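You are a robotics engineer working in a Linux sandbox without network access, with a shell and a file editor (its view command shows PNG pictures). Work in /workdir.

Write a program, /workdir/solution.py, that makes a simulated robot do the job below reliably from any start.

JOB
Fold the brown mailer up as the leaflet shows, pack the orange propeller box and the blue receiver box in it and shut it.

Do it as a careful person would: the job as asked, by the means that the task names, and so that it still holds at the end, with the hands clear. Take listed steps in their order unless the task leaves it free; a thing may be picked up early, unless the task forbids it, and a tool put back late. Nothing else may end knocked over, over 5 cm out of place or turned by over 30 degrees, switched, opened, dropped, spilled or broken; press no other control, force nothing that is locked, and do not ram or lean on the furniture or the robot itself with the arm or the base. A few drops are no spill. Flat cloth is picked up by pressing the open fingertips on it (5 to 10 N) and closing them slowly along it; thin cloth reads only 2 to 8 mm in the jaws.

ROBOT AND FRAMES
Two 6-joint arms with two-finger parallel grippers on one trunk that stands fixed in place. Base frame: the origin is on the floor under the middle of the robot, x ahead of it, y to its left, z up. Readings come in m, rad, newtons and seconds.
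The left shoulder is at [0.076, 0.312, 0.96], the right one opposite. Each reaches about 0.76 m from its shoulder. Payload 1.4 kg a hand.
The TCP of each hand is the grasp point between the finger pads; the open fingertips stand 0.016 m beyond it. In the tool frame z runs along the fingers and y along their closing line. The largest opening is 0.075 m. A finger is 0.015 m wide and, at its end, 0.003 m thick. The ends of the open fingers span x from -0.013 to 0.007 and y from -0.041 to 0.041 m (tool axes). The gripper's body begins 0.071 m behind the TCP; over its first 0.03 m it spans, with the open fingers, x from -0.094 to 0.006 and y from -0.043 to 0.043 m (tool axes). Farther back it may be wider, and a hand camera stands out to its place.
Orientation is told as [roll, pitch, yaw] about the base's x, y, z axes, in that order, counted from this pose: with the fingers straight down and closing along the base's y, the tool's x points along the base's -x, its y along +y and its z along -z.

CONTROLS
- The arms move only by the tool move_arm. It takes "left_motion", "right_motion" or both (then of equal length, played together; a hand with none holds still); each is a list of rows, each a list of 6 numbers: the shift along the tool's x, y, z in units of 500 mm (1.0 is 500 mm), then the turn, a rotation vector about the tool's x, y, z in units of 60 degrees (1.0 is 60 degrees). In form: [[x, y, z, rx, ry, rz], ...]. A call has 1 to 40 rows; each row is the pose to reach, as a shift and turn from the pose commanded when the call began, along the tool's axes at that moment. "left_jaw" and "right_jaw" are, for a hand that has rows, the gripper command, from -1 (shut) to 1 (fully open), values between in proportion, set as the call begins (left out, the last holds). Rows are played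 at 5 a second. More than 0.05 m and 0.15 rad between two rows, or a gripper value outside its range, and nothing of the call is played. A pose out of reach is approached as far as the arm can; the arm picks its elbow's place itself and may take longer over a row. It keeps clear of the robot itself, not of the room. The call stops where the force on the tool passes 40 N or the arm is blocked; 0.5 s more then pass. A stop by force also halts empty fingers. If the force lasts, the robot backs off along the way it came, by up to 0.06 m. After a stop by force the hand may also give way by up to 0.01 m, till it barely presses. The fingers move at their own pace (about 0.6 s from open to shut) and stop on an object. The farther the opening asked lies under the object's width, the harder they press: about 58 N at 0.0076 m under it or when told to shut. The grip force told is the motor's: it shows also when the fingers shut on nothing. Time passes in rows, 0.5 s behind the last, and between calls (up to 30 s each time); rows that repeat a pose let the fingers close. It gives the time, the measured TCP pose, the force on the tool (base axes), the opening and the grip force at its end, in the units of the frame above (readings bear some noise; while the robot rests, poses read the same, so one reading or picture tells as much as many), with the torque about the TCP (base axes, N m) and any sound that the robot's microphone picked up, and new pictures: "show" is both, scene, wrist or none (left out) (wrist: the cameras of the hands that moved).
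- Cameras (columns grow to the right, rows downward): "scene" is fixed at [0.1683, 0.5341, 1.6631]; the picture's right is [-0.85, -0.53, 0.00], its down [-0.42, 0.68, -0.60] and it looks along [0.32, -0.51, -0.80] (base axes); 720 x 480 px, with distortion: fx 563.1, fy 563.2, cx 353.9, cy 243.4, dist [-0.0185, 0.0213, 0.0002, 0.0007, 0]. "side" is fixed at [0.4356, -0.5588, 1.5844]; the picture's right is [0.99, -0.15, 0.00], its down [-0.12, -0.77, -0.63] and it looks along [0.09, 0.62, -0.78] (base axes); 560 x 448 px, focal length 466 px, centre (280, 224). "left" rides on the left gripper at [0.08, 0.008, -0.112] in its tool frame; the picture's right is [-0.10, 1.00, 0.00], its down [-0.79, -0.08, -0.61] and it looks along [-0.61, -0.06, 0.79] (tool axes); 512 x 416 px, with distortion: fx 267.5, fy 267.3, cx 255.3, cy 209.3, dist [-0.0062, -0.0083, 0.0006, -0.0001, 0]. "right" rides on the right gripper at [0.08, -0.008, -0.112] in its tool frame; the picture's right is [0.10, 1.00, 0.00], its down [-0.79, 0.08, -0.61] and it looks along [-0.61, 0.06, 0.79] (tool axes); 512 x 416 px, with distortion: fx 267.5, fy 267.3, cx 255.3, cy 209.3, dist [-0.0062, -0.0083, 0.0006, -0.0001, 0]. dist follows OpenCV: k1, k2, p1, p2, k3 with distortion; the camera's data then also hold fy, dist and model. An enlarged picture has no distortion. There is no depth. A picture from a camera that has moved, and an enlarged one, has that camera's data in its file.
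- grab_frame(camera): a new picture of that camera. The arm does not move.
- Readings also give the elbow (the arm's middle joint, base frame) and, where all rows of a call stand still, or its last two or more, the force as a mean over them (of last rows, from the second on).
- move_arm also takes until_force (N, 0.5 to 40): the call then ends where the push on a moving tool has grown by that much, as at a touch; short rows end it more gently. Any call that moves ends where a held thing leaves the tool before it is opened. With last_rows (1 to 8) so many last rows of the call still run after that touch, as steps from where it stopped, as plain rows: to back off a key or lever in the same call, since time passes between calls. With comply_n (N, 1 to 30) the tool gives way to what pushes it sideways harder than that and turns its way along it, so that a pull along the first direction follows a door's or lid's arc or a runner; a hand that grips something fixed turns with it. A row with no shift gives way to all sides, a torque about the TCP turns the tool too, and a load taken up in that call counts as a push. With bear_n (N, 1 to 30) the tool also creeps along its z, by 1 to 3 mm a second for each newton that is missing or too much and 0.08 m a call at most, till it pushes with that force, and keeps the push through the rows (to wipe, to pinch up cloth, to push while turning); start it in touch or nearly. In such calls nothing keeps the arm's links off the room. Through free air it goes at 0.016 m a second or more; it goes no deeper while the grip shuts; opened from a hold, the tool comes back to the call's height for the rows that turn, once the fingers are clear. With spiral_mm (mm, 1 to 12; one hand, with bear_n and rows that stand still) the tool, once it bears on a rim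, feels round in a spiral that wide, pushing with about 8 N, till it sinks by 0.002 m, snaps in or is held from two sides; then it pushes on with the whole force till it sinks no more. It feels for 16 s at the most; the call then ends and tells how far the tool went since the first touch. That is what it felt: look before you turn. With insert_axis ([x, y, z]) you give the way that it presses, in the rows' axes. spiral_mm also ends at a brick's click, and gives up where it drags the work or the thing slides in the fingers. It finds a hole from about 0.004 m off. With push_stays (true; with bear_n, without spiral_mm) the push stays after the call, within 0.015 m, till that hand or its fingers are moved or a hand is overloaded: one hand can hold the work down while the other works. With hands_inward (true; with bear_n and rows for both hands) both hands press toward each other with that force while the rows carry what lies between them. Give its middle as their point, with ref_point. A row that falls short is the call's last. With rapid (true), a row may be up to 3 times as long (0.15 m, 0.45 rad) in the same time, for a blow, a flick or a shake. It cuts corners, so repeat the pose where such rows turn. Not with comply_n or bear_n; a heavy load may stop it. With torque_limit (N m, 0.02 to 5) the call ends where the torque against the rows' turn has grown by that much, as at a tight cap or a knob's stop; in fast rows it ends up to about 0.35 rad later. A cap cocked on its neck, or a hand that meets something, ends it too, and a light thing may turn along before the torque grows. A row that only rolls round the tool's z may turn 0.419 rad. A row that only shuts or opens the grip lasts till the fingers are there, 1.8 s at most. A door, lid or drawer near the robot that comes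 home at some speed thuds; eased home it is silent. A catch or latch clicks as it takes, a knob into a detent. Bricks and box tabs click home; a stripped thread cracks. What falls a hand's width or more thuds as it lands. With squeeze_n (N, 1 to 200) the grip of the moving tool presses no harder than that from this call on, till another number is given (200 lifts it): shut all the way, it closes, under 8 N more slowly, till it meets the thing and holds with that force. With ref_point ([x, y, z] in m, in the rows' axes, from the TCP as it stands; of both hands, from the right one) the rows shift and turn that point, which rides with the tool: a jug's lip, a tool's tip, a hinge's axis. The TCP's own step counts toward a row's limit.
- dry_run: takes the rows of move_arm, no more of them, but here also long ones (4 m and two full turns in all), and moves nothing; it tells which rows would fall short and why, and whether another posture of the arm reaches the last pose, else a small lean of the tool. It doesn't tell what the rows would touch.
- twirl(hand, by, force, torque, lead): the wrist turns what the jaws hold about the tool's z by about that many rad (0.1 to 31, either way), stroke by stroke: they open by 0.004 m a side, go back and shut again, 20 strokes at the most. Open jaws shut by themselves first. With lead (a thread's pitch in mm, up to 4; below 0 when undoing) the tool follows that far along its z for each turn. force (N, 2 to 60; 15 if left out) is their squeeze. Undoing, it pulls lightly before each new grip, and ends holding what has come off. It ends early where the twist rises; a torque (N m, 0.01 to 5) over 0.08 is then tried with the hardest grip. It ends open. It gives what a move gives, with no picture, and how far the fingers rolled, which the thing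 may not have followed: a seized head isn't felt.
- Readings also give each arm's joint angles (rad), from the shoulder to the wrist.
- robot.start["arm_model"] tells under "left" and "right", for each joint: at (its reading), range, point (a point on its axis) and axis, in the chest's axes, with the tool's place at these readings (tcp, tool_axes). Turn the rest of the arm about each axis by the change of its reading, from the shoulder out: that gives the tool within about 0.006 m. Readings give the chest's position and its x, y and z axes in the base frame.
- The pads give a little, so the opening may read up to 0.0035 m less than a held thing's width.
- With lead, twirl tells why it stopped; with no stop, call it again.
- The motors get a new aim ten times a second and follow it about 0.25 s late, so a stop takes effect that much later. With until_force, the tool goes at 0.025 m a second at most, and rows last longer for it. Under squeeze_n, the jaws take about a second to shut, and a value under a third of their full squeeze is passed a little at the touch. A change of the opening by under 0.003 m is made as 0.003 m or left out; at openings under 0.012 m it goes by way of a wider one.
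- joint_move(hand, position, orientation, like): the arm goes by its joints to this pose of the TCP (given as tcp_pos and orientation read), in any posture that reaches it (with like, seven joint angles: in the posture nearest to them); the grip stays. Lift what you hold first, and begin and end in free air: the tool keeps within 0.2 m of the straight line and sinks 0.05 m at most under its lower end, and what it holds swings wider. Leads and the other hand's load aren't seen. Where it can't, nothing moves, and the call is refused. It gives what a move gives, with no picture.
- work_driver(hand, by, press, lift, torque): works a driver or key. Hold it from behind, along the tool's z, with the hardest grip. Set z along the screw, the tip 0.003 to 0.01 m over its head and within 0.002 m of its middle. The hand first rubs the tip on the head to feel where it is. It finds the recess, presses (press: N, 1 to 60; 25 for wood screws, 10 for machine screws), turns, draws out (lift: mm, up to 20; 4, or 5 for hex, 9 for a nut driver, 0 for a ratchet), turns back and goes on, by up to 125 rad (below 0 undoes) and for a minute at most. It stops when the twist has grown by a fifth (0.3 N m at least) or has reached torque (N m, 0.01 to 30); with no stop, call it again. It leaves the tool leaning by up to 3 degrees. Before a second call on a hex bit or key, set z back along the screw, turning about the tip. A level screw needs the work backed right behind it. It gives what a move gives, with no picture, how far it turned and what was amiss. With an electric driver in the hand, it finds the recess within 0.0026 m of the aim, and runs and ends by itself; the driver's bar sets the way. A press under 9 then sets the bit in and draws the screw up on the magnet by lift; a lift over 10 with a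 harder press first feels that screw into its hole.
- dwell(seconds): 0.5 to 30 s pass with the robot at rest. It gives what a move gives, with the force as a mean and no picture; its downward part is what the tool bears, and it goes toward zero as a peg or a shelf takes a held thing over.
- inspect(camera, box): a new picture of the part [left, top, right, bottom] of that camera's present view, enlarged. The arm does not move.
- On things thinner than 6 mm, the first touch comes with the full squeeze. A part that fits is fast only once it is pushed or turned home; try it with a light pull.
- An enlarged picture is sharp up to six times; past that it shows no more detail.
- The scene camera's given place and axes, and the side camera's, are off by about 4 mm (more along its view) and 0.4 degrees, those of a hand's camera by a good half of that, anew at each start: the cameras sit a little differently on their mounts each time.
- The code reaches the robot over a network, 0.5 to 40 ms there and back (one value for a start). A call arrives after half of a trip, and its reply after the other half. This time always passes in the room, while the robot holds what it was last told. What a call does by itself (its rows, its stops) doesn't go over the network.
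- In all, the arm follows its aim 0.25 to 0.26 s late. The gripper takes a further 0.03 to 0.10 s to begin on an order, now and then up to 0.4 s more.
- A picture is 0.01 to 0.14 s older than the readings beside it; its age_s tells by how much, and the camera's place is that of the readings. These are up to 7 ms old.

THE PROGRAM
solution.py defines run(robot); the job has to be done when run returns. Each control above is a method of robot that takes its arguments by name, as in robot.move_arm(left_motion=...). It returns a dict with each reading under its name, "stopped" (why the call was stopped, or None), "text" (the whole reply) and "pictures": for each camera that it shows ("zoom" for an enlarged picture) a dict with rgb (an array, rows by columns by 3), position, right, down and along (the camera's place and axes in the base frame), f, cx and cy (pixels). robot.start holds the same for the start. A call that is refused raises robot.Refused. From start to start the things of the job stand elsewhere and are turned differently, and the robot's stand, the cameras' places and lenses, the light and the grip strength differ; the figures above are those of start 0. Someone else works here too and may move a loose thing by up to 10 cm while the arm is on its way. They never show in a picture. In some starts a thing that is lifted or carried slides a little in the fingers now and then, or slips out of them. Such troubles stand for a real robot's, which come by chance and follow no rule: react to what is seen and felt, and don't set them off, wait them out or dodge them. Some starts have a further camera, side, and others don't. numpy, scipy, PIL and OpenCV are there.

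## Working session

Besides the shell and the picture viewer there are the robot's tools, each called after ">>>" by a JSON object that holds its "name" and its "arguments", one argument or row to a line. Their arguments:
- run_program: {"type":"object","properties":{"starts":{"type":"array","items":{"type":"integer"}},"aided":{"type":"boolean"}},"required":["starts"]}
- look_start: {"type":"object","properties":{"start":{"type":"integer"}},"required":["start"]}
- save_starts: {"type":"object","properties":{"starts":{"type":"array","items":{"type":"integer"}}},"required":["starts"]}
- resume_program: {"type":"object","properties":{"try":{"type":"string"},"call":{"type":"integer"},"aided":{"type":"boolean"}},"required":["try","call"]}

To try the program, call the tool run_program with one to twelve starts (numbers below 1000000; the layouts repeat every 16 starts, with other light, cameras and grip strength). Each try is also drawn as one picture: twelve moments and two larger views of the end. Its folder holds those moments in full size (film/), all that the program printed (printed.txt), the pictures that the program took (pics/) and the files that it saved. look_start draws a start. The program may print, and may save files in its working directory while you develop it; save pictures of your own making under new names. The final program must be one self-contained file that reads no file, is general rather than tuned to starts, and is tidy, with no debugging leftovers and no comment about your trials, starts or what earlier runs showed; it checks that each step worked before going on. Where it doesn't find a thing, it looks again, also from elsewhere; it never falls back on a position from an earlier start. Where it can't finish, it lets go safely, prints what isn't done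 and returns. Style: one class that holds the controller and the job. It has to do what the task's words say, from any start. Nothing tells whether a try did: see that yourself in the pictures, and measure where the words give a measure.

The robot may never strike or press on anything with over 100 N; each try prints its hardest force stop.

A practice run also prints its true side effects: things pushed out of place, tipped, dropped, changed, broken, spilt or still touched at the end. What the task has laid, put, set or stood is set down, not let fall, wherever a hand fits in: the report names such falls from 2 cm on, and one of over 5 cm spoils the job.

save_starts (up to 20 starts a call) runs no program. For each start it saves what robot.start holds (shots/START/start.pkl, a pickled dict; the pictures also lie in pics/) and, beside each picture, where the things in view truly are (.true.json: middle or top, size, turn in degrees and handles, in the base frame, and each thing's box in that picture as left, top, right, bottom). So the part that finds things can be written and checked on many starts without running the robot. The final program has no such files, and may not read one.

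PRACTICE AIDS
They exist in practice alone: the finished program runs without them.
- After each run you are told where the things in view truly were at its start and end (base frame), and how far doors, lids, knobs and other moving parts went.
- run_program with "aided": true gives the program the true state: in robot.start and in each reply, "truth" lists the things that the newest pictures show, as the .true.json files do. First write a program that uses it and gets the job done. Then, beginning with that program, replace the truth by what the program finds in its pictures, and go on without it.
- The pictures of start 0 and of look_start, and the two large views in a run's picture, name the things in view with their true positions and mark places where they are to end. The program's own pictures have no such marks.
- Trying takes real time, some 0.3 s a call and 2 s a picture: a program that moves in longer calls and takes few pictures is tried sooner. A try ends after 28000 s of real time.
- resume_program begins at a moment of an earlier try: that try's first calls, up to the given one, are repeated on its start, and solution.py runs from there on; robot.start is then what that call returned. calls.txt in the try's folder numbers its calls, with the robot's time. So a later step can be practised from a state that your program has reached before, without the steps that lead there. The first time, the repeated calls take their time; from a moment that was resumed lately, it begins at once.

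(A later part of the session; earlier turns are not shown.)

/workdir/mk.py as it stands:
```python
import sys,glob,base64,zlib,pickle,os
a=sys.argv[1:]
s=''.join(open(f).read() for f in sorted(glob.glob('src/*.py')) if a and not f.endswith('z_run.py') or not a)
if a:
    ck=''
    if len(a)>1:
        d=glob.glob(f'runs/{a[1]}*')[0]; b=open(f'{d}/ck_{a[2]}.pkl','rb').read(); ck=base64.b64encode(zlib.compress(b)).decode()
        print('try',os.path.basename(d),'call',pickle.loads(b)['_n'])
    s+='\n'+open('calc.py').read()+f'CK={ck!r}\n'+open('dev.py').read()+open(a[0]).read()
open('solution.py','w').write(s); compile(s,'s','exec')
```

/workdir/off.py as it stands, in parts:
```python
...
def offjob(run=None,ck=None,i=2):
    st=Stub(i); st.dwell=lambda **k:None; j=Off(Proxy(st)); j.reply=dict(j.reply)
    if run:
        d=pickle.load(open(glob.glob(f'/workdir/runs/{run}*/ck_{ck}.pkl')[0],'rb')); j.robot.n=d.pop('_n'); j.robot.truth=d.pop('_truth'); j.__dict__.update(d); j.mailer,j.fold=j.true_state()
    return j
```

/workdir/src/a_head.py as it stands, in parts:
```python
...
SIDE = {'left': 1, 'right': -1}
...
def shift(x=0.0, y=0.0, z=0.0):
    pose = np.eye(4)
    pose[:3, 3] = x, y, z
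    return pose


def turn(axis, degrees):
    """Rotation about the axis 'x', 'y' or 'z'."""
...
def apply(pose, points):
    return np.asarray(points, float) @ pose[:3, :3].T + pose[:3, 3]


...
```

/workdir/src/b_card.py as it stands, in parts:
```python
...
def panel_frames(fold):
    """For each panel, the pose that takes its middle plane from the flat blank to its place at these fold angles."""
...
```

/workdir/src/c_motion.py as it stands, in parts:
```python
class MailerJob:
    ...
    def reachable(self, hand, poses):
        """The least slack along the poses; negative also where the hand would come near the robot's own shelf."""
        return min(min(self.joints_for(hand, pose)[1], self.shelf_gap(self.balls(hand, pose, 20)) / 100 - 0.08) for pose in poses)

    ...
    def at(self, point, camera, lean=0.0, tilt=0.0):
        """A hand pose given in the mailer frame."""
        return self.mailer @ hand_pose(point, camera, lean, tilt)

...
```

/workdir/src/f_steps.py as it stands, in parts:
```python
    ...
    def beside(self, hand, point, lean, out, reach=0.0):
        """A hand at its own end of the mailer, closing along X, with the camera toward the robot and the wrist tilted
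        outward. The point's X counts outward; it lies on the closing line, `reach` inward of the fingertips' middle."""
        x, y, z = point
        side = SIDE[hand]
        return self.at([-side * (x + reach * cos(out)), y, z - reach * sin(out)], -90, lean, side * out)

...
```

View /workdir/v/a.png

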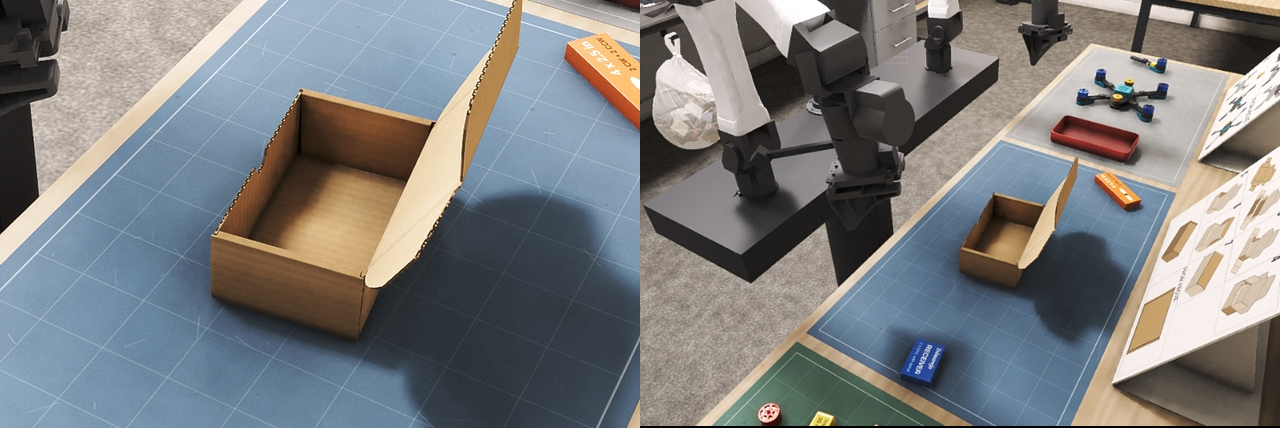

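```bash
cd /workdir; cat off.py; cat > t.py <<'E'
from off import *
j=offjob('059','box')
for bx,by in ((370,-60),(400,-60),(430,-90),(400,0),(400,-120)):
    j.mailer=shift(bx,by)@turn('z',-90); print(bx,by)
    for h in SIDE:
        s=SIDE[h]; out=[]
        for lam,tilt in ((-22,5),(-22,20),(-5,5),(-5,20),(10,20)):
            p=apply(panel_frames({**j.fold,'back':90,'lid':lam,'tuck':9})['tuck'],[-25*s,240,0])
            out.append([round(j.reachable(h,[j.at(p,90+90*s,lean,-s*tilt),shift(z=25)@j.at(p,90+90*s,lean,-s*tilt)]),2) for lean in (20,35,50)])
        print(' pinch',h,out)
        out=[]
        for lam,tau in ((-22,9),(-15,60),(-10,110),(20,90),(59,107)):
            p=apply(panel_frames({**j.fold,'back':90,'lid':lam,'tuck':tau})['tuck'],[0,250,0])
            out.append([round(j.reachable(h,[j.at(p,-90,lean,s*t)]),2) for lean,t in ((45,0),(45,20),(55,0))])
        print(' guide',h,out)
        out=[]
        for lam in (-22,0):
          for om in (0,90,148):
            x,y,z=apply(panel_frames({**j.fold,'back':90,'lid':lam,h+' wing':om})[h+' wing'],[-s*114,160,-6])
            out.append([round(j.reachable(h,[j.beside(h,[abs(x),y,z],lean,47)]),2) for lean in (10,25,35)])
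        print(' wing ',h,out)
E
python t.py
```

```text
import glob,pickle,sys
exec(''.join(open(f).read() for f in sorted(glob.glob('/workdir/src/*.py')) if not f.endswith('z_run.py'))+'\n'+open('/workdir/calc.py').read()+"CK=''\n"+open('/workdir/dev.py').read())
class Stub:
    Refused=Exception
    def __init__(s,i): s.start=pickle.load(open(f'/workdir/shots/{i}/start.pkl','rb'))
def draw(j,clouds,ang,c=(0,0,100),half=240,px=400):
    T=pframes(ang); out=[]
    for V in (np.array([[1,0,0],[0,1,0]]),np.array([[1,0,0],[0,0,1]]),np.array([[0,1,0],[0,0,1]])):
        im=np.full((px,px,3),255,np.uint8); f=lambda P:(((P-c)@V.T)*[1,-1]*px/2/half+px/2).astype(np.int32)
        for P,col in zip(clouds,((0,0,255),(255,0,0),(0,160,0))):
            for u in f(apply(inv(j.mailer),P)): cv2.circle(im,tuple(map(int,u)),0,col,-1)
        for n in PANELS: cv2.polylines(im,[f(apply(T[n],PANELS[n][3]))],True,(0,90,150),1,cv2.LINE_AA)
        out.append(im)
    return np.hstack(out)
def report(j,tag,ang,**hands):
    P={h:cloud(j,h,T,w) for h,(T,w) in hands.items()}
    print(tag,*[f"{h[0]}: slack {j.joints_for(h,hands[h][0])[1]:.2f} shelf {shelfgap(P[h]):.0f} z {P[h][len(_F)*2:,2].min():.0f} {cardgap(j,P[h],ang)}" for h in P],*(['gap',round(cKDTree(P['left']).query(P['right'])[0].min())] if len(P)>1 else []))
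    return list(P.values())
class Off(Dev):
    """ideal robot, no physics"""
    def play(s,paths,jaws=None,**o):
        n=max(map(len,paths.values())); w={h:(jaws or {}).get(h,s.opening(h)) for h in SIDE}; lo=dict(gap=999,shelf=999,slack=9); s.robot.n+=1
        for i in sorted({*range(0,n,2),n-1}):
            T={h:paths[h][min(i,len(paths[h])-1)] if h in paths else s.aim[h] for h in SIDE}
            P={h:cloud(s,h,T[h],w[h]) for h in SIDE}
            lo['gap']=min(lo['gap'],cKDTree(P['left']).query(P['right'][::2],distance_upper_bound=40)[0].min())
            for h in paths: lo['shelf']=min(lo['shelf'],shelfgap(P[h])); lo['slack']=min(lo['slack'],s.joints_for(h,T[h])[1])
        if lo['gap']<14 or lo['shelf']<6 or lo['slack']<.04:
            import traceback; print('WARN',[f'{f.name}:{f.lineno}' for f in traceback.extract_stack()[-5:-1]],list(paths),{k:round(float(v),2) for k,v in lo.items()})
        for h in paths: s.aim[h]=paths[h][-1]; s.reply[h+'_grip_width']=w[h]/1000
        return True
    def tip(s,h): return s.aim[h] if hasattr(s,'aim') else MailerJob.tip(s,h)
    def press(s,*a,**k): return True
    def say(s,*a,**k): pass
    def cheat(s,*a,**k): pass
    def resync(s,h): pass
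    def check(s,n): pass
def offjob(run=None,ck=None,i=2):
    st=Stub(i); st.dwell=lambda **k:None; j=Off(Proxy(st)); j.reply=dict(j.reply)
    if run:
        d=pickle.load(open(glob.glob(f'/workdir/runs/{run}*/ck_{ck}.pkl')[0],'rb')); j.robot.n=d.pop('_n'); j.robot.truth=d.pop('_truth'); j.__dict__.update(d); j.mailer,j.fold=j.true_state()
    return j
370 -60
 pinch left [[np.float64(-0.04), np.float64(0.57), np.float64(0.85)], [np.float64(0.64), np.float64(0.95), np.float64(0.99)], [np.float64(0.28), np.float64(0.65), np.float64(0.88)], [np.float64(0.67), np.float64(0.98), np.float64(1.03)], [np.float64(0.73), np.float64(1.03), np.float64(1.01)]]
 guide left [[np.float64(0.77), np.float64(1.16), np.float64(0.79)], [np.float64(0.65), np.float64(0.65), np.float64(0.61)], [np.float64(0.45), np.float64(0.45), np.float64(0.41)], [np.float64(-0.05), np.float64(-0.05), np.float64(-0.08)], [np.float64(-0.27), np.float64(-0.27), np.float64(-0.3)]]
 wing  left [[np.float64(0.83), np.float64(0.88), np.float64(0.71)], [np.float64(0.88), np.float64(0.75), np.float64(0.63)], [np.float64(0.92), np.float64(0.87), np.float64(0.66)], [np.float64(0.83), np.float64(0.81), np.float64(0.64)], [np.float64(0.79), np.float64(0.53), np.float64(0.41)], [np.float64(0.91), np.float64(0.65), np.float64(0.53)]]
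 pinch right [[np.float64(0.37), np.float64(0.56), np.float64(0.71)], [np.float64(0.77), np.float64(0.93), np.float64(0.79)], [np.float64(0.42), np.float64(0.61), np.float64(0.72)], [np.float64(0.78), np.float64(0.96), np.float64(0.81)], [np.float64(0.81), np.float64(0.95), np.float64(0.81)]]
 guide right [[np.float64(1.09), np.float64(1.07), np.float64(0.98)], [np.float64(0.65), np.float64(0.65), np.float64(0.61)], [np.float64(0.45), np.float64(0.45), np.float64(0.41)], [np.float64(-0.05), np.float64(-0.05), np.float64(-0.08)], [np.float64(-0.27), np.float64(-0.27), np.float64(-0.3)]]
 wing  right [[np.float64(0.71), np.float64(0.78), np.float64(0.66)], [np.float64(0.73), np.float64(0.7), np.float64(0.51)], [np.float64(0.76), np.float64(0.74), np.float64(0.56)], [np.float64(0.71), np.float64(0.78), np.float64(0.59)], [np.float64(0.73), np.float64(0.53), np.float64(0.41)], [np.float64(0.77), np.float64(0.65), np.float64(0.47)]]
400 -60
 pinch left [[np.float64(-0.38), np.float64(0.25), np.float64(0.83)], [np.float64(0.42), np.float64(0.89), np.float64(0.96)], [np.float64(-0.02), np.float64(0.56), np.float64(0.85)], [np.float64(0.62), np.float64(0.94), np.float64(1.0)], [np.float64(0.69), np.float64(1.0), np.float64(1.03)]]
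 guide left [[np.float64(0.55), np.float64(1.19), np.float64(0.82)], [np.float64(0.85), np.float64(0.95), np.float64(0.76)], [np.float64(0.75), np.float64(0.75), np.float64(0.71)], [np.float64(0.25), np.float64(0.25), np.float64(0.22)], [np.float64(0.03), np.float64(0.03), np.float64(-0.0)]]
 wing  left [[np.float64(0.82), np.float64(1.0), np.float64(0.84)], [np.float64(0.87), np.float64(0.9), np.float64(0.74)], [np.float64(0.9), np.float64(1.01), np.float64(0.85)], [np.float64(0.82), np.float64(0.94), np.float64(0.77)], [np.float64(0.88), np.float64(0.8), np.float64(0.6)], [np.float64(0.91), np.float64(0.91), np.float64(0.74)]]
 pinch right [[np.float64(0.28), np.float64(0.48), np.float64(0.67)], [np.float64(0.73), np.float64(0.9), np.float64(0.77)], [np.float64(0.36), np.float64(0.55), np.float64(0.71)], [np.float64(0.75), np.float64(0.93), np.float64(0.79)], [np.float64(0.79), np.float64(0.97), np.float64(0.81)]]
 guide right [[np.float64(1.1), np.float64(1.19), np.float64(1.02)], [np.float64(0.95), np.float64(0.95), np.float64(0.91)], [np.float64(0.75), np.float64(0.75), np.float64(0.71)], [np.float64(0.25), np.float64(0.25), np.float64(0.22)], [np.float64(0.03), np.float64(0.03), np.float64(-0.0)]]
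 wing  right [[np.float64(0.71), np.float64(0.79), np.float64(0.8)], [np.float64(0.73), np.float64(0.83), np.float64(0.64)], [np.float64(0.76), np.float64(0.88), np.float64(0.69)], [np.float64(0.71), np.float64(0.79), np.float64(0.72)], [np.float64(0.73), np.float64(0.72), np.float64(0.53)], [np.float64(0.76), np.float64(0.78), np.float64(0.59)]]
430 -90
 pinch left [[np.float64(-1.0), np.float64(-0.32), np.float64(0.31)], [np.float64(-0.15), np.float64(0.46), np.float64(0.97)], [np.float64(-0.61), np.float64(0.08), np.float64(0.71)], [np.float64(0.17), np.float64(0.8), np.float64(1.01)], [np.float64(0.5), np.float64(0.93), np.float64(1.04)]]
 guide left [[np.float64(-0.03), np.float64(0.77), np.float64(0.48)], [np.float64(0.42), np.float64(1.13), np.float64(0.77)], [np.float64(0.75), np.float64(1.05), np.float64(0.75)], [np.float64(0.55), np.float64(0.55), np.float64(0.52)], [np.float64(0.33), np.float64(0.33), np.float64(0.3)]]
 wing  left [[np.float64(0.84), np.float64(1.03), np.float64(1.02)], [np.float64(0.89), np.float64(1.09), np.float64(0.93)], [np.float64(0.92), np.float64(1.15), np.float64(1.05)], [np.float64(0.85), np.float64(1.04), np.float64(0.94)], [np.float64(0.9), np.float64(0.98), np.float64(0.83)], [np.float64(0.93), np.float64(1.11), np.float64(0.96)]]
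 pinch right [[np.float64(0.17), np.float64(0.36), np.float64(0.51)], [np.float64(0.68), np.float64(0.81), np.float64(0.73)], [np.float64(0.29), np.float64(0.45), np.float64(0.58)], [np.float64(0.72), np.float64(0.84), np.float64(0.74)], [np.float64(0.77), np.float64(0.87), np.float64(0.75)]]
 guide right [[np.float64(1.12), np.float64(1.25), np.float64(1.1)], [np.float64(1.14), np.float64(1.02), np.float64(1.02)], [np.float64(1.05), np.float64(0.86), np.float64(0.88)], [np.float64(0.55), np.float64(0.55), np.float64(0.52)], [np.float64(0.33), np.float64(0.33), np.float64(0.3)]]
 wing  right [[np.float64(0.7), np.float64(0.75), np.float64(0.82)], [np.float64(0.71), np.float64(0.79), np.float64(0.77)], [np.float64(0.73), np.float64(0.84), np.float64(0.81)], [np.float64(0.7), np.float64(0.75), np.float64(0.82)], [np.float64(0.71), np.float64(0.79), np.float64(0.66)], [np.float64(0.73), np.float64(0.84), np.float64(0.71)]]
400 0
 pinch left [[np.float64(0.08), np.float64(0.5), np.float64(0.77)], [np.float64(0.67), np.float64(0.92), np.float64(0.88)], [np.float64(0.3), np.float64(0.58), np.float64(0.79)], [np.float64(0.71), np.float64(0.95), np.float64(0.9)], [np.float64(0.76), np.float64(1.01), np.float64(0.94)]]
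 guide left [[np.float64(0.96), np.float64(1.27), np.float64(0.88)], [np.float64(0.95), np.float64(0.95), np.float64(0.82)], [np.float64(0.75), np.float64(0.75), np.float64(0.71)], [np.float64(0.25), np.float64(0.25), np.float64(0.22)], [np.float64(0.03), np.float64(0.03), np.float64(-0.0)]]
 wing  left [[np.float64(0.76), np.float64(0.89), np.float64(0.78)], [np.float64(0.8), np.float64(0.83), np.float64(0.65)], [np.float64(0.83), np.float64(0.91), np.float64(0.74)], [np.float64(0.76), np.float64(0.9), np.float64(0.7)], [np.float64(0.8), np.float64(0.72), np.float64(0.55)], [np.float64(0.84), np.float64(0.81), np.float64(0.65)]]
 pinch right [[np.float64(0.1), np.float64(0.5), np.float64(0.75)], [np.float64(0.68), np.float64(0.92), np.float64(0.86)], [np.float64(0.31), np.float64(0.58), np.float64(0.77)], [np.float64(0.72), np.float64(0.95), np.float64(0.89)], [np.float64(0.77), np.float64(1.01), np.float64(0.92)]]
 guide right [[np.float64(0.97), np.float64(1.3), np.float64(0.94)], [np.float64(0.95), np.float64(0.95), np.float64(0.88)], [np.float64(0.75), np.float64(0.75), np.float64(0.71)], [np.float64(0.25), np.float64(0.25), np.float64(0.22)], [np.float64(0.03), np.float64(0.03), np.float64(-0.0)]]
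 wing  right [[np.float64(0.75), np.float64(0.88), np.float64(0.8)], [np.float64(0.79), np.float64(0.85), np.float64(0.67)], [np.float64(0.82), np.float64(0.92), np.float64(0.75)], [np.float64(0.75), np.float64(0.89), np.float64(0.72)], [np.float64(0.79), np.float64(0.74), np.float64(0.57)], [np.float64(0.83), np.float64(0.82), np.float64(0.66)]]
400 -120
 pinch left [[np.float64(-0.94), np.float64(-0.2), np.float64(0.49)], [np.float64(-0.15), np.float64(0.53), np.float64(1.04)], [np.float64(-0.58), np.float64(0.16), np.float64(0.85)], [np.float64(0.15), np.float64(0.83), np.float64(1.08)], [np.float64(0.44), np.float64(0.95), np.float64(1.12)]]
 guide left [[np.float64(-0.13), np.float64(0.74), np.float64(0.35)], [np.float64(0.28), np.float64(0.95), np.float64(0.7)], [np.float64(0.59), np.float64(0.75), np.float64(0.7)], [np.float64(0.25), np.float64(0.25), np.float64(0.22)], [np.float64(0.03), np.float64(0.03), np.float64(-0.0)]]
 wing  left [[np.float64(0.88), np.float64(1.1), np.float64(0.95)], [np.float64(0.94), np.float64(1.03), np.float64(0.86)], [np.float64(0.97), np.float64(1.14), np.float64(0.99)], [np.float64(0.89), np.float64(1.03), np.float64(0.88)], [np.float64(0.96), np.float64(0.83), np.float64(0.65)], [np.float64(0.99), np.float64(0.95), np.float64(0.79)]]
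 pinch right [[np.float64(0.3), np.float64(0.42), np.float64(0.51)], [np.float64(0.74), np.float64(0.75), np.float64(0.67)], [np.float64(0.37), np.float64(0.48), np.float64(0.56)], [np.float64(0.75), np.float64(0.78), np.float64(0.69)], [np.float64(0.79), np.float64(0.81), np.float64(0.71)]]
 guide right [[np.float64(1.19), np.float64(1.07), np.float64(1.03)], [np.float64(0.95), np.float64(0.86), np.float64(0.84)], [np.float64(0.75), np.float64(0.7), np.float64(0.7)], [np.float64(0.25), np.float64(0.25), np.float64(0.22)], [np.float64(0.03), np.float64(0.03), np.float64(-0.0)]]
 wing  right [[np.float64(0.69), np.float64(0.71), np.float64(0.76)], [np.float64(0.69), np.float64(0.74), np.float64(0.67)], [np.float64(0.71), np.float64(0.79), np.float64(0.68)], [np.float64(0.69), np.float64(0.7), np.float64(0.76)], [np.float64(0.69), np.float64(0.74), np.float64(0.56)], [np.float64(0.71), np.float64(0.79), np.float64(0.59)]]
```

```bash
cd /workdir; ls; ls src; wc -l src/*.py dev.py mk.py off.py x*.py; cat src/a_head.py src/b_card.py
```

```text
cal.pkl
cal1.py
cal2.py
cal3.py
calc.py
dev.py
fit.py
geo.py
lib0.py
lib1.py
mk.py
off.py
old
p.sh
pics
runs
sh.py
shots
solution.py
src
start0
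t.py
util.py
v
x1.py
x2.py
x3.py
a_head.py
b_card.py
c_motion.py
f_steps.py
   82 src/a_head.py
   49 src/b_card.py
  221 src/c_motion.py
  300 src/f_steps.py
  112 dev.py
   10 mk.py
   42 off.py
   26 x1.py
   19 x2.py
    6 x3.py
  867 total
"""Fold the mailer, pack the two boxes and shut it.

Lengths are in mm and angles in degrees, except joint angles (rad). Poses are 4x4 matrices. The world frame is the
robot's base frame lifted to the table top. The mailer frame lies under the middle of the mailer's floor, with X along
its long side and Y toward the lid. A hand's pose is that of the point between its fingertips.
"""
import re

import cv2
import numpy as np
from scipy.ndimage import map_coordinates
from scipy.optimize import least_squares
from scipy.spatial.distance import cdist
from scipy.spatial.transform import Rotation

SIDE = {'left': 1, 'right': -1}
OTHER = {'left': 'right', 'right': 'left'}
TABLE_HEIGHT = 740.0
CARD = 1.5
JOINT_RANGE = np.array([[-2.58, 3.02], [-1.54, 2.06], [0.035, 3.05], [-1.536, 1.536], [0.035, 3.107], [-2.06, 2.06]])
SHELF = 172, 155
FINGER_BALLS = np.array([[-2, 2, -7, 8], [-10, 4, -26, 17], [-22, 6, -50, 26], [-55, 8, -72, 26], [-14, 10, -72, 22]])
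BODY_BALLS = np.array([[-80, 24, -96, 26], [-14, 24, -94, 24], [-48, 0, -135, 34], [-48, 0, -185, 36], [40, 0, -129, 14],
                       [82, 6, -130, 22]])


def shift(x=0.0, y=0.0, z=0.0):
    pose = np.eye(4)
    pose[:3, 3] = x, y, z
    return pose


def turn(axis, degrees):
    """Rotation about the axis 'x', 'y' or 'z'."""
    i, j = {'x': (1, 2), 'y': (2, 0), 'z': (0, 1)}[axis]
    pose = np.eye(4)
    pose[i, i] = pose[j, j] = cos(degrees)
    pose[j, i] = sin(degrees)
    pose[i, j] = -pose[j, i]
    return pose


def twist(six):
    """Pose from a shift and a rotation vector in rad."""
    pose = shift(*six[:3])
    pose[:3, :3] = cv2.Rodrigues(np.array(six[3:], float))[0]
    return pose


def untwist(pose):
    return np.r_[pose[:3, 3], Rotation.from_matrix(pose[:3, :3]).as_rotvec()]


def sin(degrees):
    return np.sin(np.radians(degrees))


def cos(degrees):
    return np.cos(np.radians(degrees))


def wrap(degrees, period=360):
    return (degrees + period / 2) % period - period / 2


def heading(vector):
    return np.degrees(np.arctan2(vector[1], vector[0]))


def apply(pose, points):
    return np.asarray(points, float) @ pose[:3, :3].T + pose[:3, 3]


def hand_pose(point, camera, lean=0.0, tilt=0.0):
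    """Fingers down at a point, the camera on the side with that heading. The wrist leans toward the camera's side by
    `lean`; `tilt` swings the fingers along their closing line, toward the heading camera + 90."""
    return shift(*point) @ turn('z', camera) @ turn('x', tilt) @ turn('y', lean) @ turn('x', 180)


inv = np.linalg.inv


def mailer_panels():
    """The blank as name: (parent, distance of the crease from the middle, heading away from the crease, outline)."""
    def whole(half):
        return half + [(-x, y) for x, y in half[::-1]]

    panels = {
        'floor': (None, 0, 0, whole([(86, -51), (86, 51)])),
        'front': ('floor', 51, -90, whole([(5.2, -99.2), (9.1, -103), (10.5, -108.2), (84, -108.2), (84, -51)])),
        'back': ('floor', 51, 90, whole([(84, 51), (84, 108)])),
        'lid': ('back', 108, 90, whole([(78, 108), (78, 207.7)])),
        'tuck': ('lid', 207.7, 90, whole([(74, 207.7), (74, 238), (72.3, 247), (67.5, 254), (60.5, 259), (52, 260.5)]))}
    ear = [(83.4, 53), (127, 53), (130.5, 57), (130.5, 91.5), (106, 106), (83.4, 107)]
    wing = [(77.4, 110), (92, 114), (100, 120), (110, 130), (120, 142.5), (127, 154), (127, 187), (77.4, 204.5)]
    for end, sign, away in (('left ', -1, 180), ('right ', 1, 0)):
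        for name, parent, crease, outline in (
                ('front ear', 'front', 83.4, [(x, -y) for x, y in ear[::-1]]),
                ('back ear', 'back', 83.4, ear),
                ('outer', 'floor', 86, [(86, -52), (142.8, -52), (142.8, 52), (86, 52)]),
                ('top', end + 'outer', 142.8, [(142.8, -49.3), (147.5, -49.3), (147.5, 49.3), (142.8, 49.3)]),
                ('inner', end + 'top', 147.5, [(147.5, -49.3), (203.6, -46.3), (203.6, 46.3), (147.5, 49.3)]),
                ('wing', 'lid', 77.4, wing)):
            panels[end + name] = (parent, crease, away, [(sign * x, y) for x, y in outline[::sign]])
    return {name: (*rest, np.c_[outline, np.zeros(len(outline))]) for name, (*rest, outline) in panels.items()}


def points_within(outline, step):
    low, high = outline.min(0), outline.max(0)
    grid = np.stack(np.meshgrid(*[np.linspace(a, b, 2 + int((b - a) / step)) for a, b in zip(low[:2], high[:2])]), -1)
    border = outline[:, :2].astype(np.float32)
    return np.vstack([outline, *[[x, y, 0] for x, y in grid.reshape(-1, 2) if cv2.pointPolygonTest(border, (x, y), True) > -0.5]])


def panel_frames(fold):
    """For each panel, the pose that takes its middle plane from the flat blank to its place at these fold angles."""
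    frames = {}
    for name, (parent, distance, away, _) in PANELS.items():
        crease = turn('z', away) @ shift(distance)
        frames[name] = frames[parent] @ crease @ turn('y', -fold[name]) @ inv(crease) if parent else shift(z=CARD / 2)
    return frames


PANELS = mailer_panels()
PANEL_POINTS = {name: points_within(panel[3], 16) for name, panel in PANELS.items()}


class Unfinished(Exception):
    """A step could not be done."""
```

```bash
cd /workdir; cat src/c_motion.py
```

```text
class MailerJob:
    def __init__(self, robot):
        self.robot = robot
        self.reply = robot.start
        self.error = {hand: np.zeros(24) for hand in SIDE}
        self.command = {hand: self.read_pose(hand) for hand in SIDE}
        self.aim = {hand: self.tip(hand) for hand in SIDE}
        self.mailer = np.eye(4)
        self.fold = dict.fromkeys(PANELS, 0.0)
        self.clicks = 0

    # ---------------------------------------------------------------- arm model

    @staticmethod
    def links(hand, joints):
        """Frames at the shoulder, elbow, forearm's end, wrist and fingertips."""
        side, q = SIDE[hand], np.degrees(joints)
        shoulder = shift(60, 300 * side, 960 - TABLE_HEIGHT) @ turn('z', -side * q[0]) @ shift(20) @ turn('y', q[1])
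        elbow = shoulder @ shift(z=264) @ turn('y', q[2])
        forearm = elbow @ shift(-60, 0, 245) @ turn('y', q[3] - 180)
        wrist = forearm @ shift(z=-74) @ turn('x', side * (q[4] - 90))
        return shoulder, elbow, forearm, wrist, wrist @ turn('z', side * q[5]) @ turn('y', 180) @ shift(44, 0, 182.3)

    @staticmethod
    def solve(hand, pose):
        """Joint angles for a fingertip pose of the ideal arm, and the slack (rad) to its limits."""
        side = SIDE[hand]
        wrist = apply(pose, [-44, 0, -182.3]) - [60, 300 * side, 960 - TABLE_HEIGHT]
        swing = np.arctan2(wrist[1], wrist[0])
        m = turn('z', -np.degrees(swing)) @ pose @ turn('y', 180)
        pitch = np.arctan2(m[0, 2], m[2, 2])
        out, up = np.hypot(*wrist[:2]) - 20 + 74 * np.sin(pitch), wrist[2] + 74 * np.cos(pitch)
        upper, fore = 264, np.hypot(245, 60)
        stretch = (out ** 2 + up ** 2 - upper ** 2 - fore ** 2) / (2 * upper * fore)
        bend = np.arccos(np.clip(stretch, -1, 1))
        q2 = np.arctan2(out, up) - np.arctan2(fore * np.sin(bend), upper + fore * np.cos(bend))
        q3 = bend + np.arctan2(60, 245)
        q = np.array([-side * swing, q2, q3, pitch + np.pi - q2 - q3, np.pi / 2 - side * np.arcsin(np.clip(m[1, 2], -1, 1)),
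                      side * np.arctan2(m[1, 0], m[1, 1])])
        return q, min((q - JOINT_RANGE[:, 0]).min(), (JOINT_RANGE[:, 1] - q).min(), 2 * (0.97 - stretch))

    def weight_torques(self, hand, joints):
        shoulder, elbow, forearm, wrist, tips = self.links(hand, joints)
        pivots = np.array([frame[:3, 3] for frame in (shoulder, elbow, forearm, wrist, wrist)])
        axes = np.array([shoulder[:3, 1]] * 3 + [SIDE[hand] * wrist[:3, 0], SIDE[hand] * wrist[:3, 2]])
        centres = np.array([pivots[:2].mean(0), pivots[1:3].mean(0), pivots[3], pivots[3], apply(tips, [-40, 0, -96])])
        arms = (centres[None] - pivots[:, None]) * np.triu(np.tile([1.5, 1.0, 0.45, 0.4, 0.6], (5, 1)))[..., None]
        arms = arms.sum(1) * 9.8e-3
        return np.r_[0, arms[:, 0] * axes[:, 1] - arms[:, 1] * axes[:, 0]]

    def mount(self, hand, error):
        foot = shift(60, 300 * SIDE[hand], 180)
        return foot @ twist(error[18:24]) @ inv(foot)

    def true_pose(self, hand, read):
        """Where the fingertips are when the motors give this pose. The error holds the joints' offsets and sag, and the
        misalignments of the hand and of the arm's foot."""
        error, joints = self.error[hand], self.solve(hand, read)[0]
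        joints = joints + error[:6] + error[6:12] * self.weight_torques(hand, joints)
        return self.mount(hand, error) @ self.links(hand, joints)[-1] @ twist(error[12:18])

    def joints_for(self, hand, pose):
        """Motor angles that bring the fingertips to a true pose, and the slack to the limits."""
        error = self.error[hand]
        joints, slack = self.solve(hand, inv(self.mount(hand, error)) @ pose @ inv(twist(error[12:18])))
        joints = joints - error[:6] - error[6:12] * self.weight_torques(hand, joints)
        return joints, min(slack, (joints - JOINT_RANGE[:, 0]).min(), (JOINT_RANGE[:, 1] - joints).min())

    # ---------------------------------------------------------------- readings

    def read_pose(self, hand):
        pose = shift(*np.array(self.reply[hand + '_tcp_pos']) * 1000 - [0, 0, TABLE_HEIGHT])
        pose[:3, :3] = Rotation.from_euler('xyz', self.reply[hand + '_orientation']).as_matrix()
        return pose @ turn('y', 180) @ shift(z=16)

    def tip(self, hand):
        return self.true_pose(hand, self.read_pose(hand))

    def local_tip(self, hand):
        return inv(self.mailer) @ self.tip(hand)

    def opening(self, hand):
        return self.reply[hand + '_grip_width'] * 1000

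    def push(self, hand):
        return self.reply[hand + '_force'][2]

    # ---------------------------------------------------------------- motion

    def play(self, paths, jaws=None, **options):
        """Play a list of true poses for each hand, one a row. Tells whether all of them were played."""
        count = max(len(path) for path in paths.values())
        paths = {hand: path + path[-1:] * (count - len(path)) for hand, path in paths.items()}
        motions, ends = {}, {}
        for hand, path in paths.items():
            solved = [self.joints_for(hand, pose) for pose in path[:40]]
            if min(slack for _, slack in solved) < -0.04:
                raise Unfinished(f'the {hand} arm cannot reach')
            reads = [self.links(hand, joints)[-1] for joints, _ in solved]
            rows = [untwist(inv(self.command[hand] @ shift(z=-16)) @ read @ shift(z=-16)) for read in reads]
            motions[hand + '_motion'] = (rows / np.repeat([500, np.pi / 3], 3)).tolist()
            if jaws and hand in jaws:
                motions[hand + '_jaw'] = float(np.clip(jaws[hand] / 37.5 - 1, -1, 1))
            ends[hand] = reads[-1], path[len(reads) - 1]
        self.reply = self.robot.move_arm(**motions, **options)
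        self.clicks += 'click' in self.reply['text']
        stop, played = self.reply['stopped'], 40
        for hand in paths:
            self.command[hand], self.aim[hand] = (self.read_pose(hand), self.tip(hand)) if stop else ends[hand]
        if stop:
            if 'left the tool' not in stop:
                return False
            played = min(count - 1, int(re.search(r'row (\d+)', stop).group(1)))
            paths = {hand: path[:played] + self.line(self.aim[hand], [path[played]], 20) + path[played + 1:]
                     for hand, path in paths.items()}
        return played >= count or self.play({hand: path[played:] for hand, path in paths.items()}, jaws, **options)

    def resync(self, hand):
        """In free air, put the robot's commanded pose back to one that is known here."""
        self.command[hand], self.aim[hand] = self.read_pose(hand), self.tip(hand)
        self.reply = self.robot.joint_move(hand=hand, position=self.reply[hand + '_tcp_pos'],
                                           orientation=self.reply[hand + '_orientation'], like=self.reply[hand + '_joint angles'])

    def line(self, start, poses, pace):
        """Rows along straight pieces through the poses, at most `pace` mm apart."""
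        rows = []
        for end in poses:
            way, swing = end[:3, 3] - start[:3, 3], untwist(inv(start) @ end)[3:]
            count = int(max(np.linalg.norm(way) / pace, np.linalg.norm(swing) / min(0.12, pace / 100)) + 0.999) or 1
            rows += [shift(*way * k) @ start @ twist([0, 0, 0, *swing * k]) for k in np.arange(1, count + 1) / count]
            start = end
        return rows

    def glide(self, ways, pace=20, rest=1, jaws=None, **options):
        """Move each hand along straight pieces through its poses, then let it rest for some rows."""
        rows = {hand: self.line(self.aim[hand], poses, pace) for hand, poses in ways.items()}
        return self.play({hand: path + path[-1:] * rest for hand, path in rows.items()}, jaws, **options)

    def move(self, hand, *poses, jaw=None, **options):
        return self.glide({hand: poses or [self.aim[hand]]}, jaws=None if jaw is None else {hand: jaw}, **options)

    def rise(self, hand, height, **options):
        return self.move(hand, shift(z=height) @ self.aim[hand], **options)

    def balls(self, hand, pose, width):
        """Centres and radii of balls that cover the hand and the forearm."""
        _, elbow, forearm, *_ = self.links(hand, self.solve(hand, pose)[0])
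        half = np.vstack([FINGER_BALLS + [0, width / 2, 0, 0], BODY_BALLS])
        both = np.vstack([half, half * [1, -1, 1, 1]])
        arm = [apply(forearm, [60, 0, -74]), forearm[:3, 3], *apply(elbow, [[-60, 0, z] for z in (180, 120, 60)])]
        return np.vstack([np.c_[apply(pose, both[:, :3]), both[:, 3]], np.c_[arm, [42, 52, 38, 38, 38]]])

    @staticmethod
    def shelf_gap(balls):
        return (np.maximum(balls[:, 0] - SHELF[0], balls[:, 2] - SHELF[1]) - balls[:, 3]).min()

    def reachable(self, hand, poses):
        """The least slack along the poses; negative also where the hand would come near the robot's own shelf."""
        return min(min(self.joints_for(hand, pose)[1], self.shelf_gap(self.balls(hand, pose, 20)) / 100 - 0.08) for pose in poses)

    def obstacles(self, hands):
        """Balls that cover the raised card and those hands."""
        frames = panel_frames(self.fold)
        card = np.vstack([apply(self.mailer @ frames[name], points) for name, points in PANEL_POINTS.items()])
        card = card[card[:, 2] > 15]
        return np.vstack([np.c_[card, np.full(len(card), 4)], [[0, 0, -999, 0]],
                          *[self.balls(hand, self.aim[hand], self.opening(hand)) for hand in hands]])

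    def gap(self, hand, pose, width, obstacles):
        balls = self.balls(hand, pose, width)
        apart = cdist(balls[:, :3], obstacles[:, :3]) - balls[:, 3:] - obstacles[:, 3]
        return min(apart.min(), self.shelf_gap(balls), (balls[:, 2] - balls[:, 3]).min() - 20)

    def route(self, hand, goal, width, obstacles):
        """The rows of the freest of several ways to the goal: up, over by the joints, and down."""
        def over(start, end):
            first, last = self.joints_for(hand, start)[0], self.joints_for(hand, end)[0]
            for k in np.linspace(0, 1, 2 + int(np.abs(last - first).max() / 0.08))[1:-1]:
                pose = self.true_pose(hand, self.links(hand, first + k * (last - first))[-1])
                pose[:3, 3] = start[:3, 3] + k * (end[:3, 3] - start[:3, 3])
                yield pose
            yield end

        def cost(rows):
            slack = min(self.joints_for(hand, pose)[1] for pose in rows)
            return len(rows) + 1e6 * max(0, -slack) + sum(max(0, 30 - self.gap(hand, pose, width, obstacles)) ** 2 / 20 for pose in rows)

        best = np.inf, None
        for via in ([], [hand_pose([320, self.mailer[1, 3] + 150 * SIDE[hand], 140], 150 * SIDE[hand], 15)], [self.parked(hand)]):
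            for height in (70, 110, 150):
                stops = [shift(z=max(0, height - pose[2, 3])) @ pose for pose in (self.aim[hand], *via, goal)]
                rows = self.line(self.aim[hand], [stops[0], *[pose for leg in zip(stops, stops[1:]) for pose in over(*leg)], goal], 35)
                best = min(best, (cost(rows), rows), key=lambda choice: choice[0])
            if best[0] < 150:
                break
        return best[1]

    def travel(self, goals, jaws=None):
        """Bring the hands to their goals through free air."""
        obstacles = self.obstacles([hand for hand in SIDE if hand not in goals])
        routes = {hand: self.route(hand, goal, (jaws or {}).get(hand, self.opening(hand)), obstacles) for hand, goal in goals.items()}
        return self.play({hand: rows + rows[-1:] for hand, rows in routes.items()}, jaws, squeeze_n=200)

    def parked(self, hand):
        return hand_pose([300, 330 * SIDE[hand], 170], 150 * SIDE[hand], 10)

    def at(self, point, camera, lean=0.0, tilt=0.0):
        """A hand pose given in the mailer frame."""
        return self.mailer @ hand_pose(point, camera, lean, tilt)

    def press(self, hands, force, depth=25):
        """Lower the hands until each bears on something with that force."""
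        floor = {hand: self.aim[hand][2, 3] - depth for hand in hands}
        while True:
            hands = [hand for hand in hands
                     if self.tip(hand)[2, 3] - self.aim[hand][2, 3] < 2.2 or self.push(hand) < force - 1.5]
            if not hands or any(self.aim[hand][2, 3] < floor[hand] for hand in hands):
                return not hands
            self.glide({hand: [shift(z=-np.clip((force - self.push(hand)) / 3, 1, 3)) @ self.aim[hand]]
                        for hand in hands}, rest=0)
```

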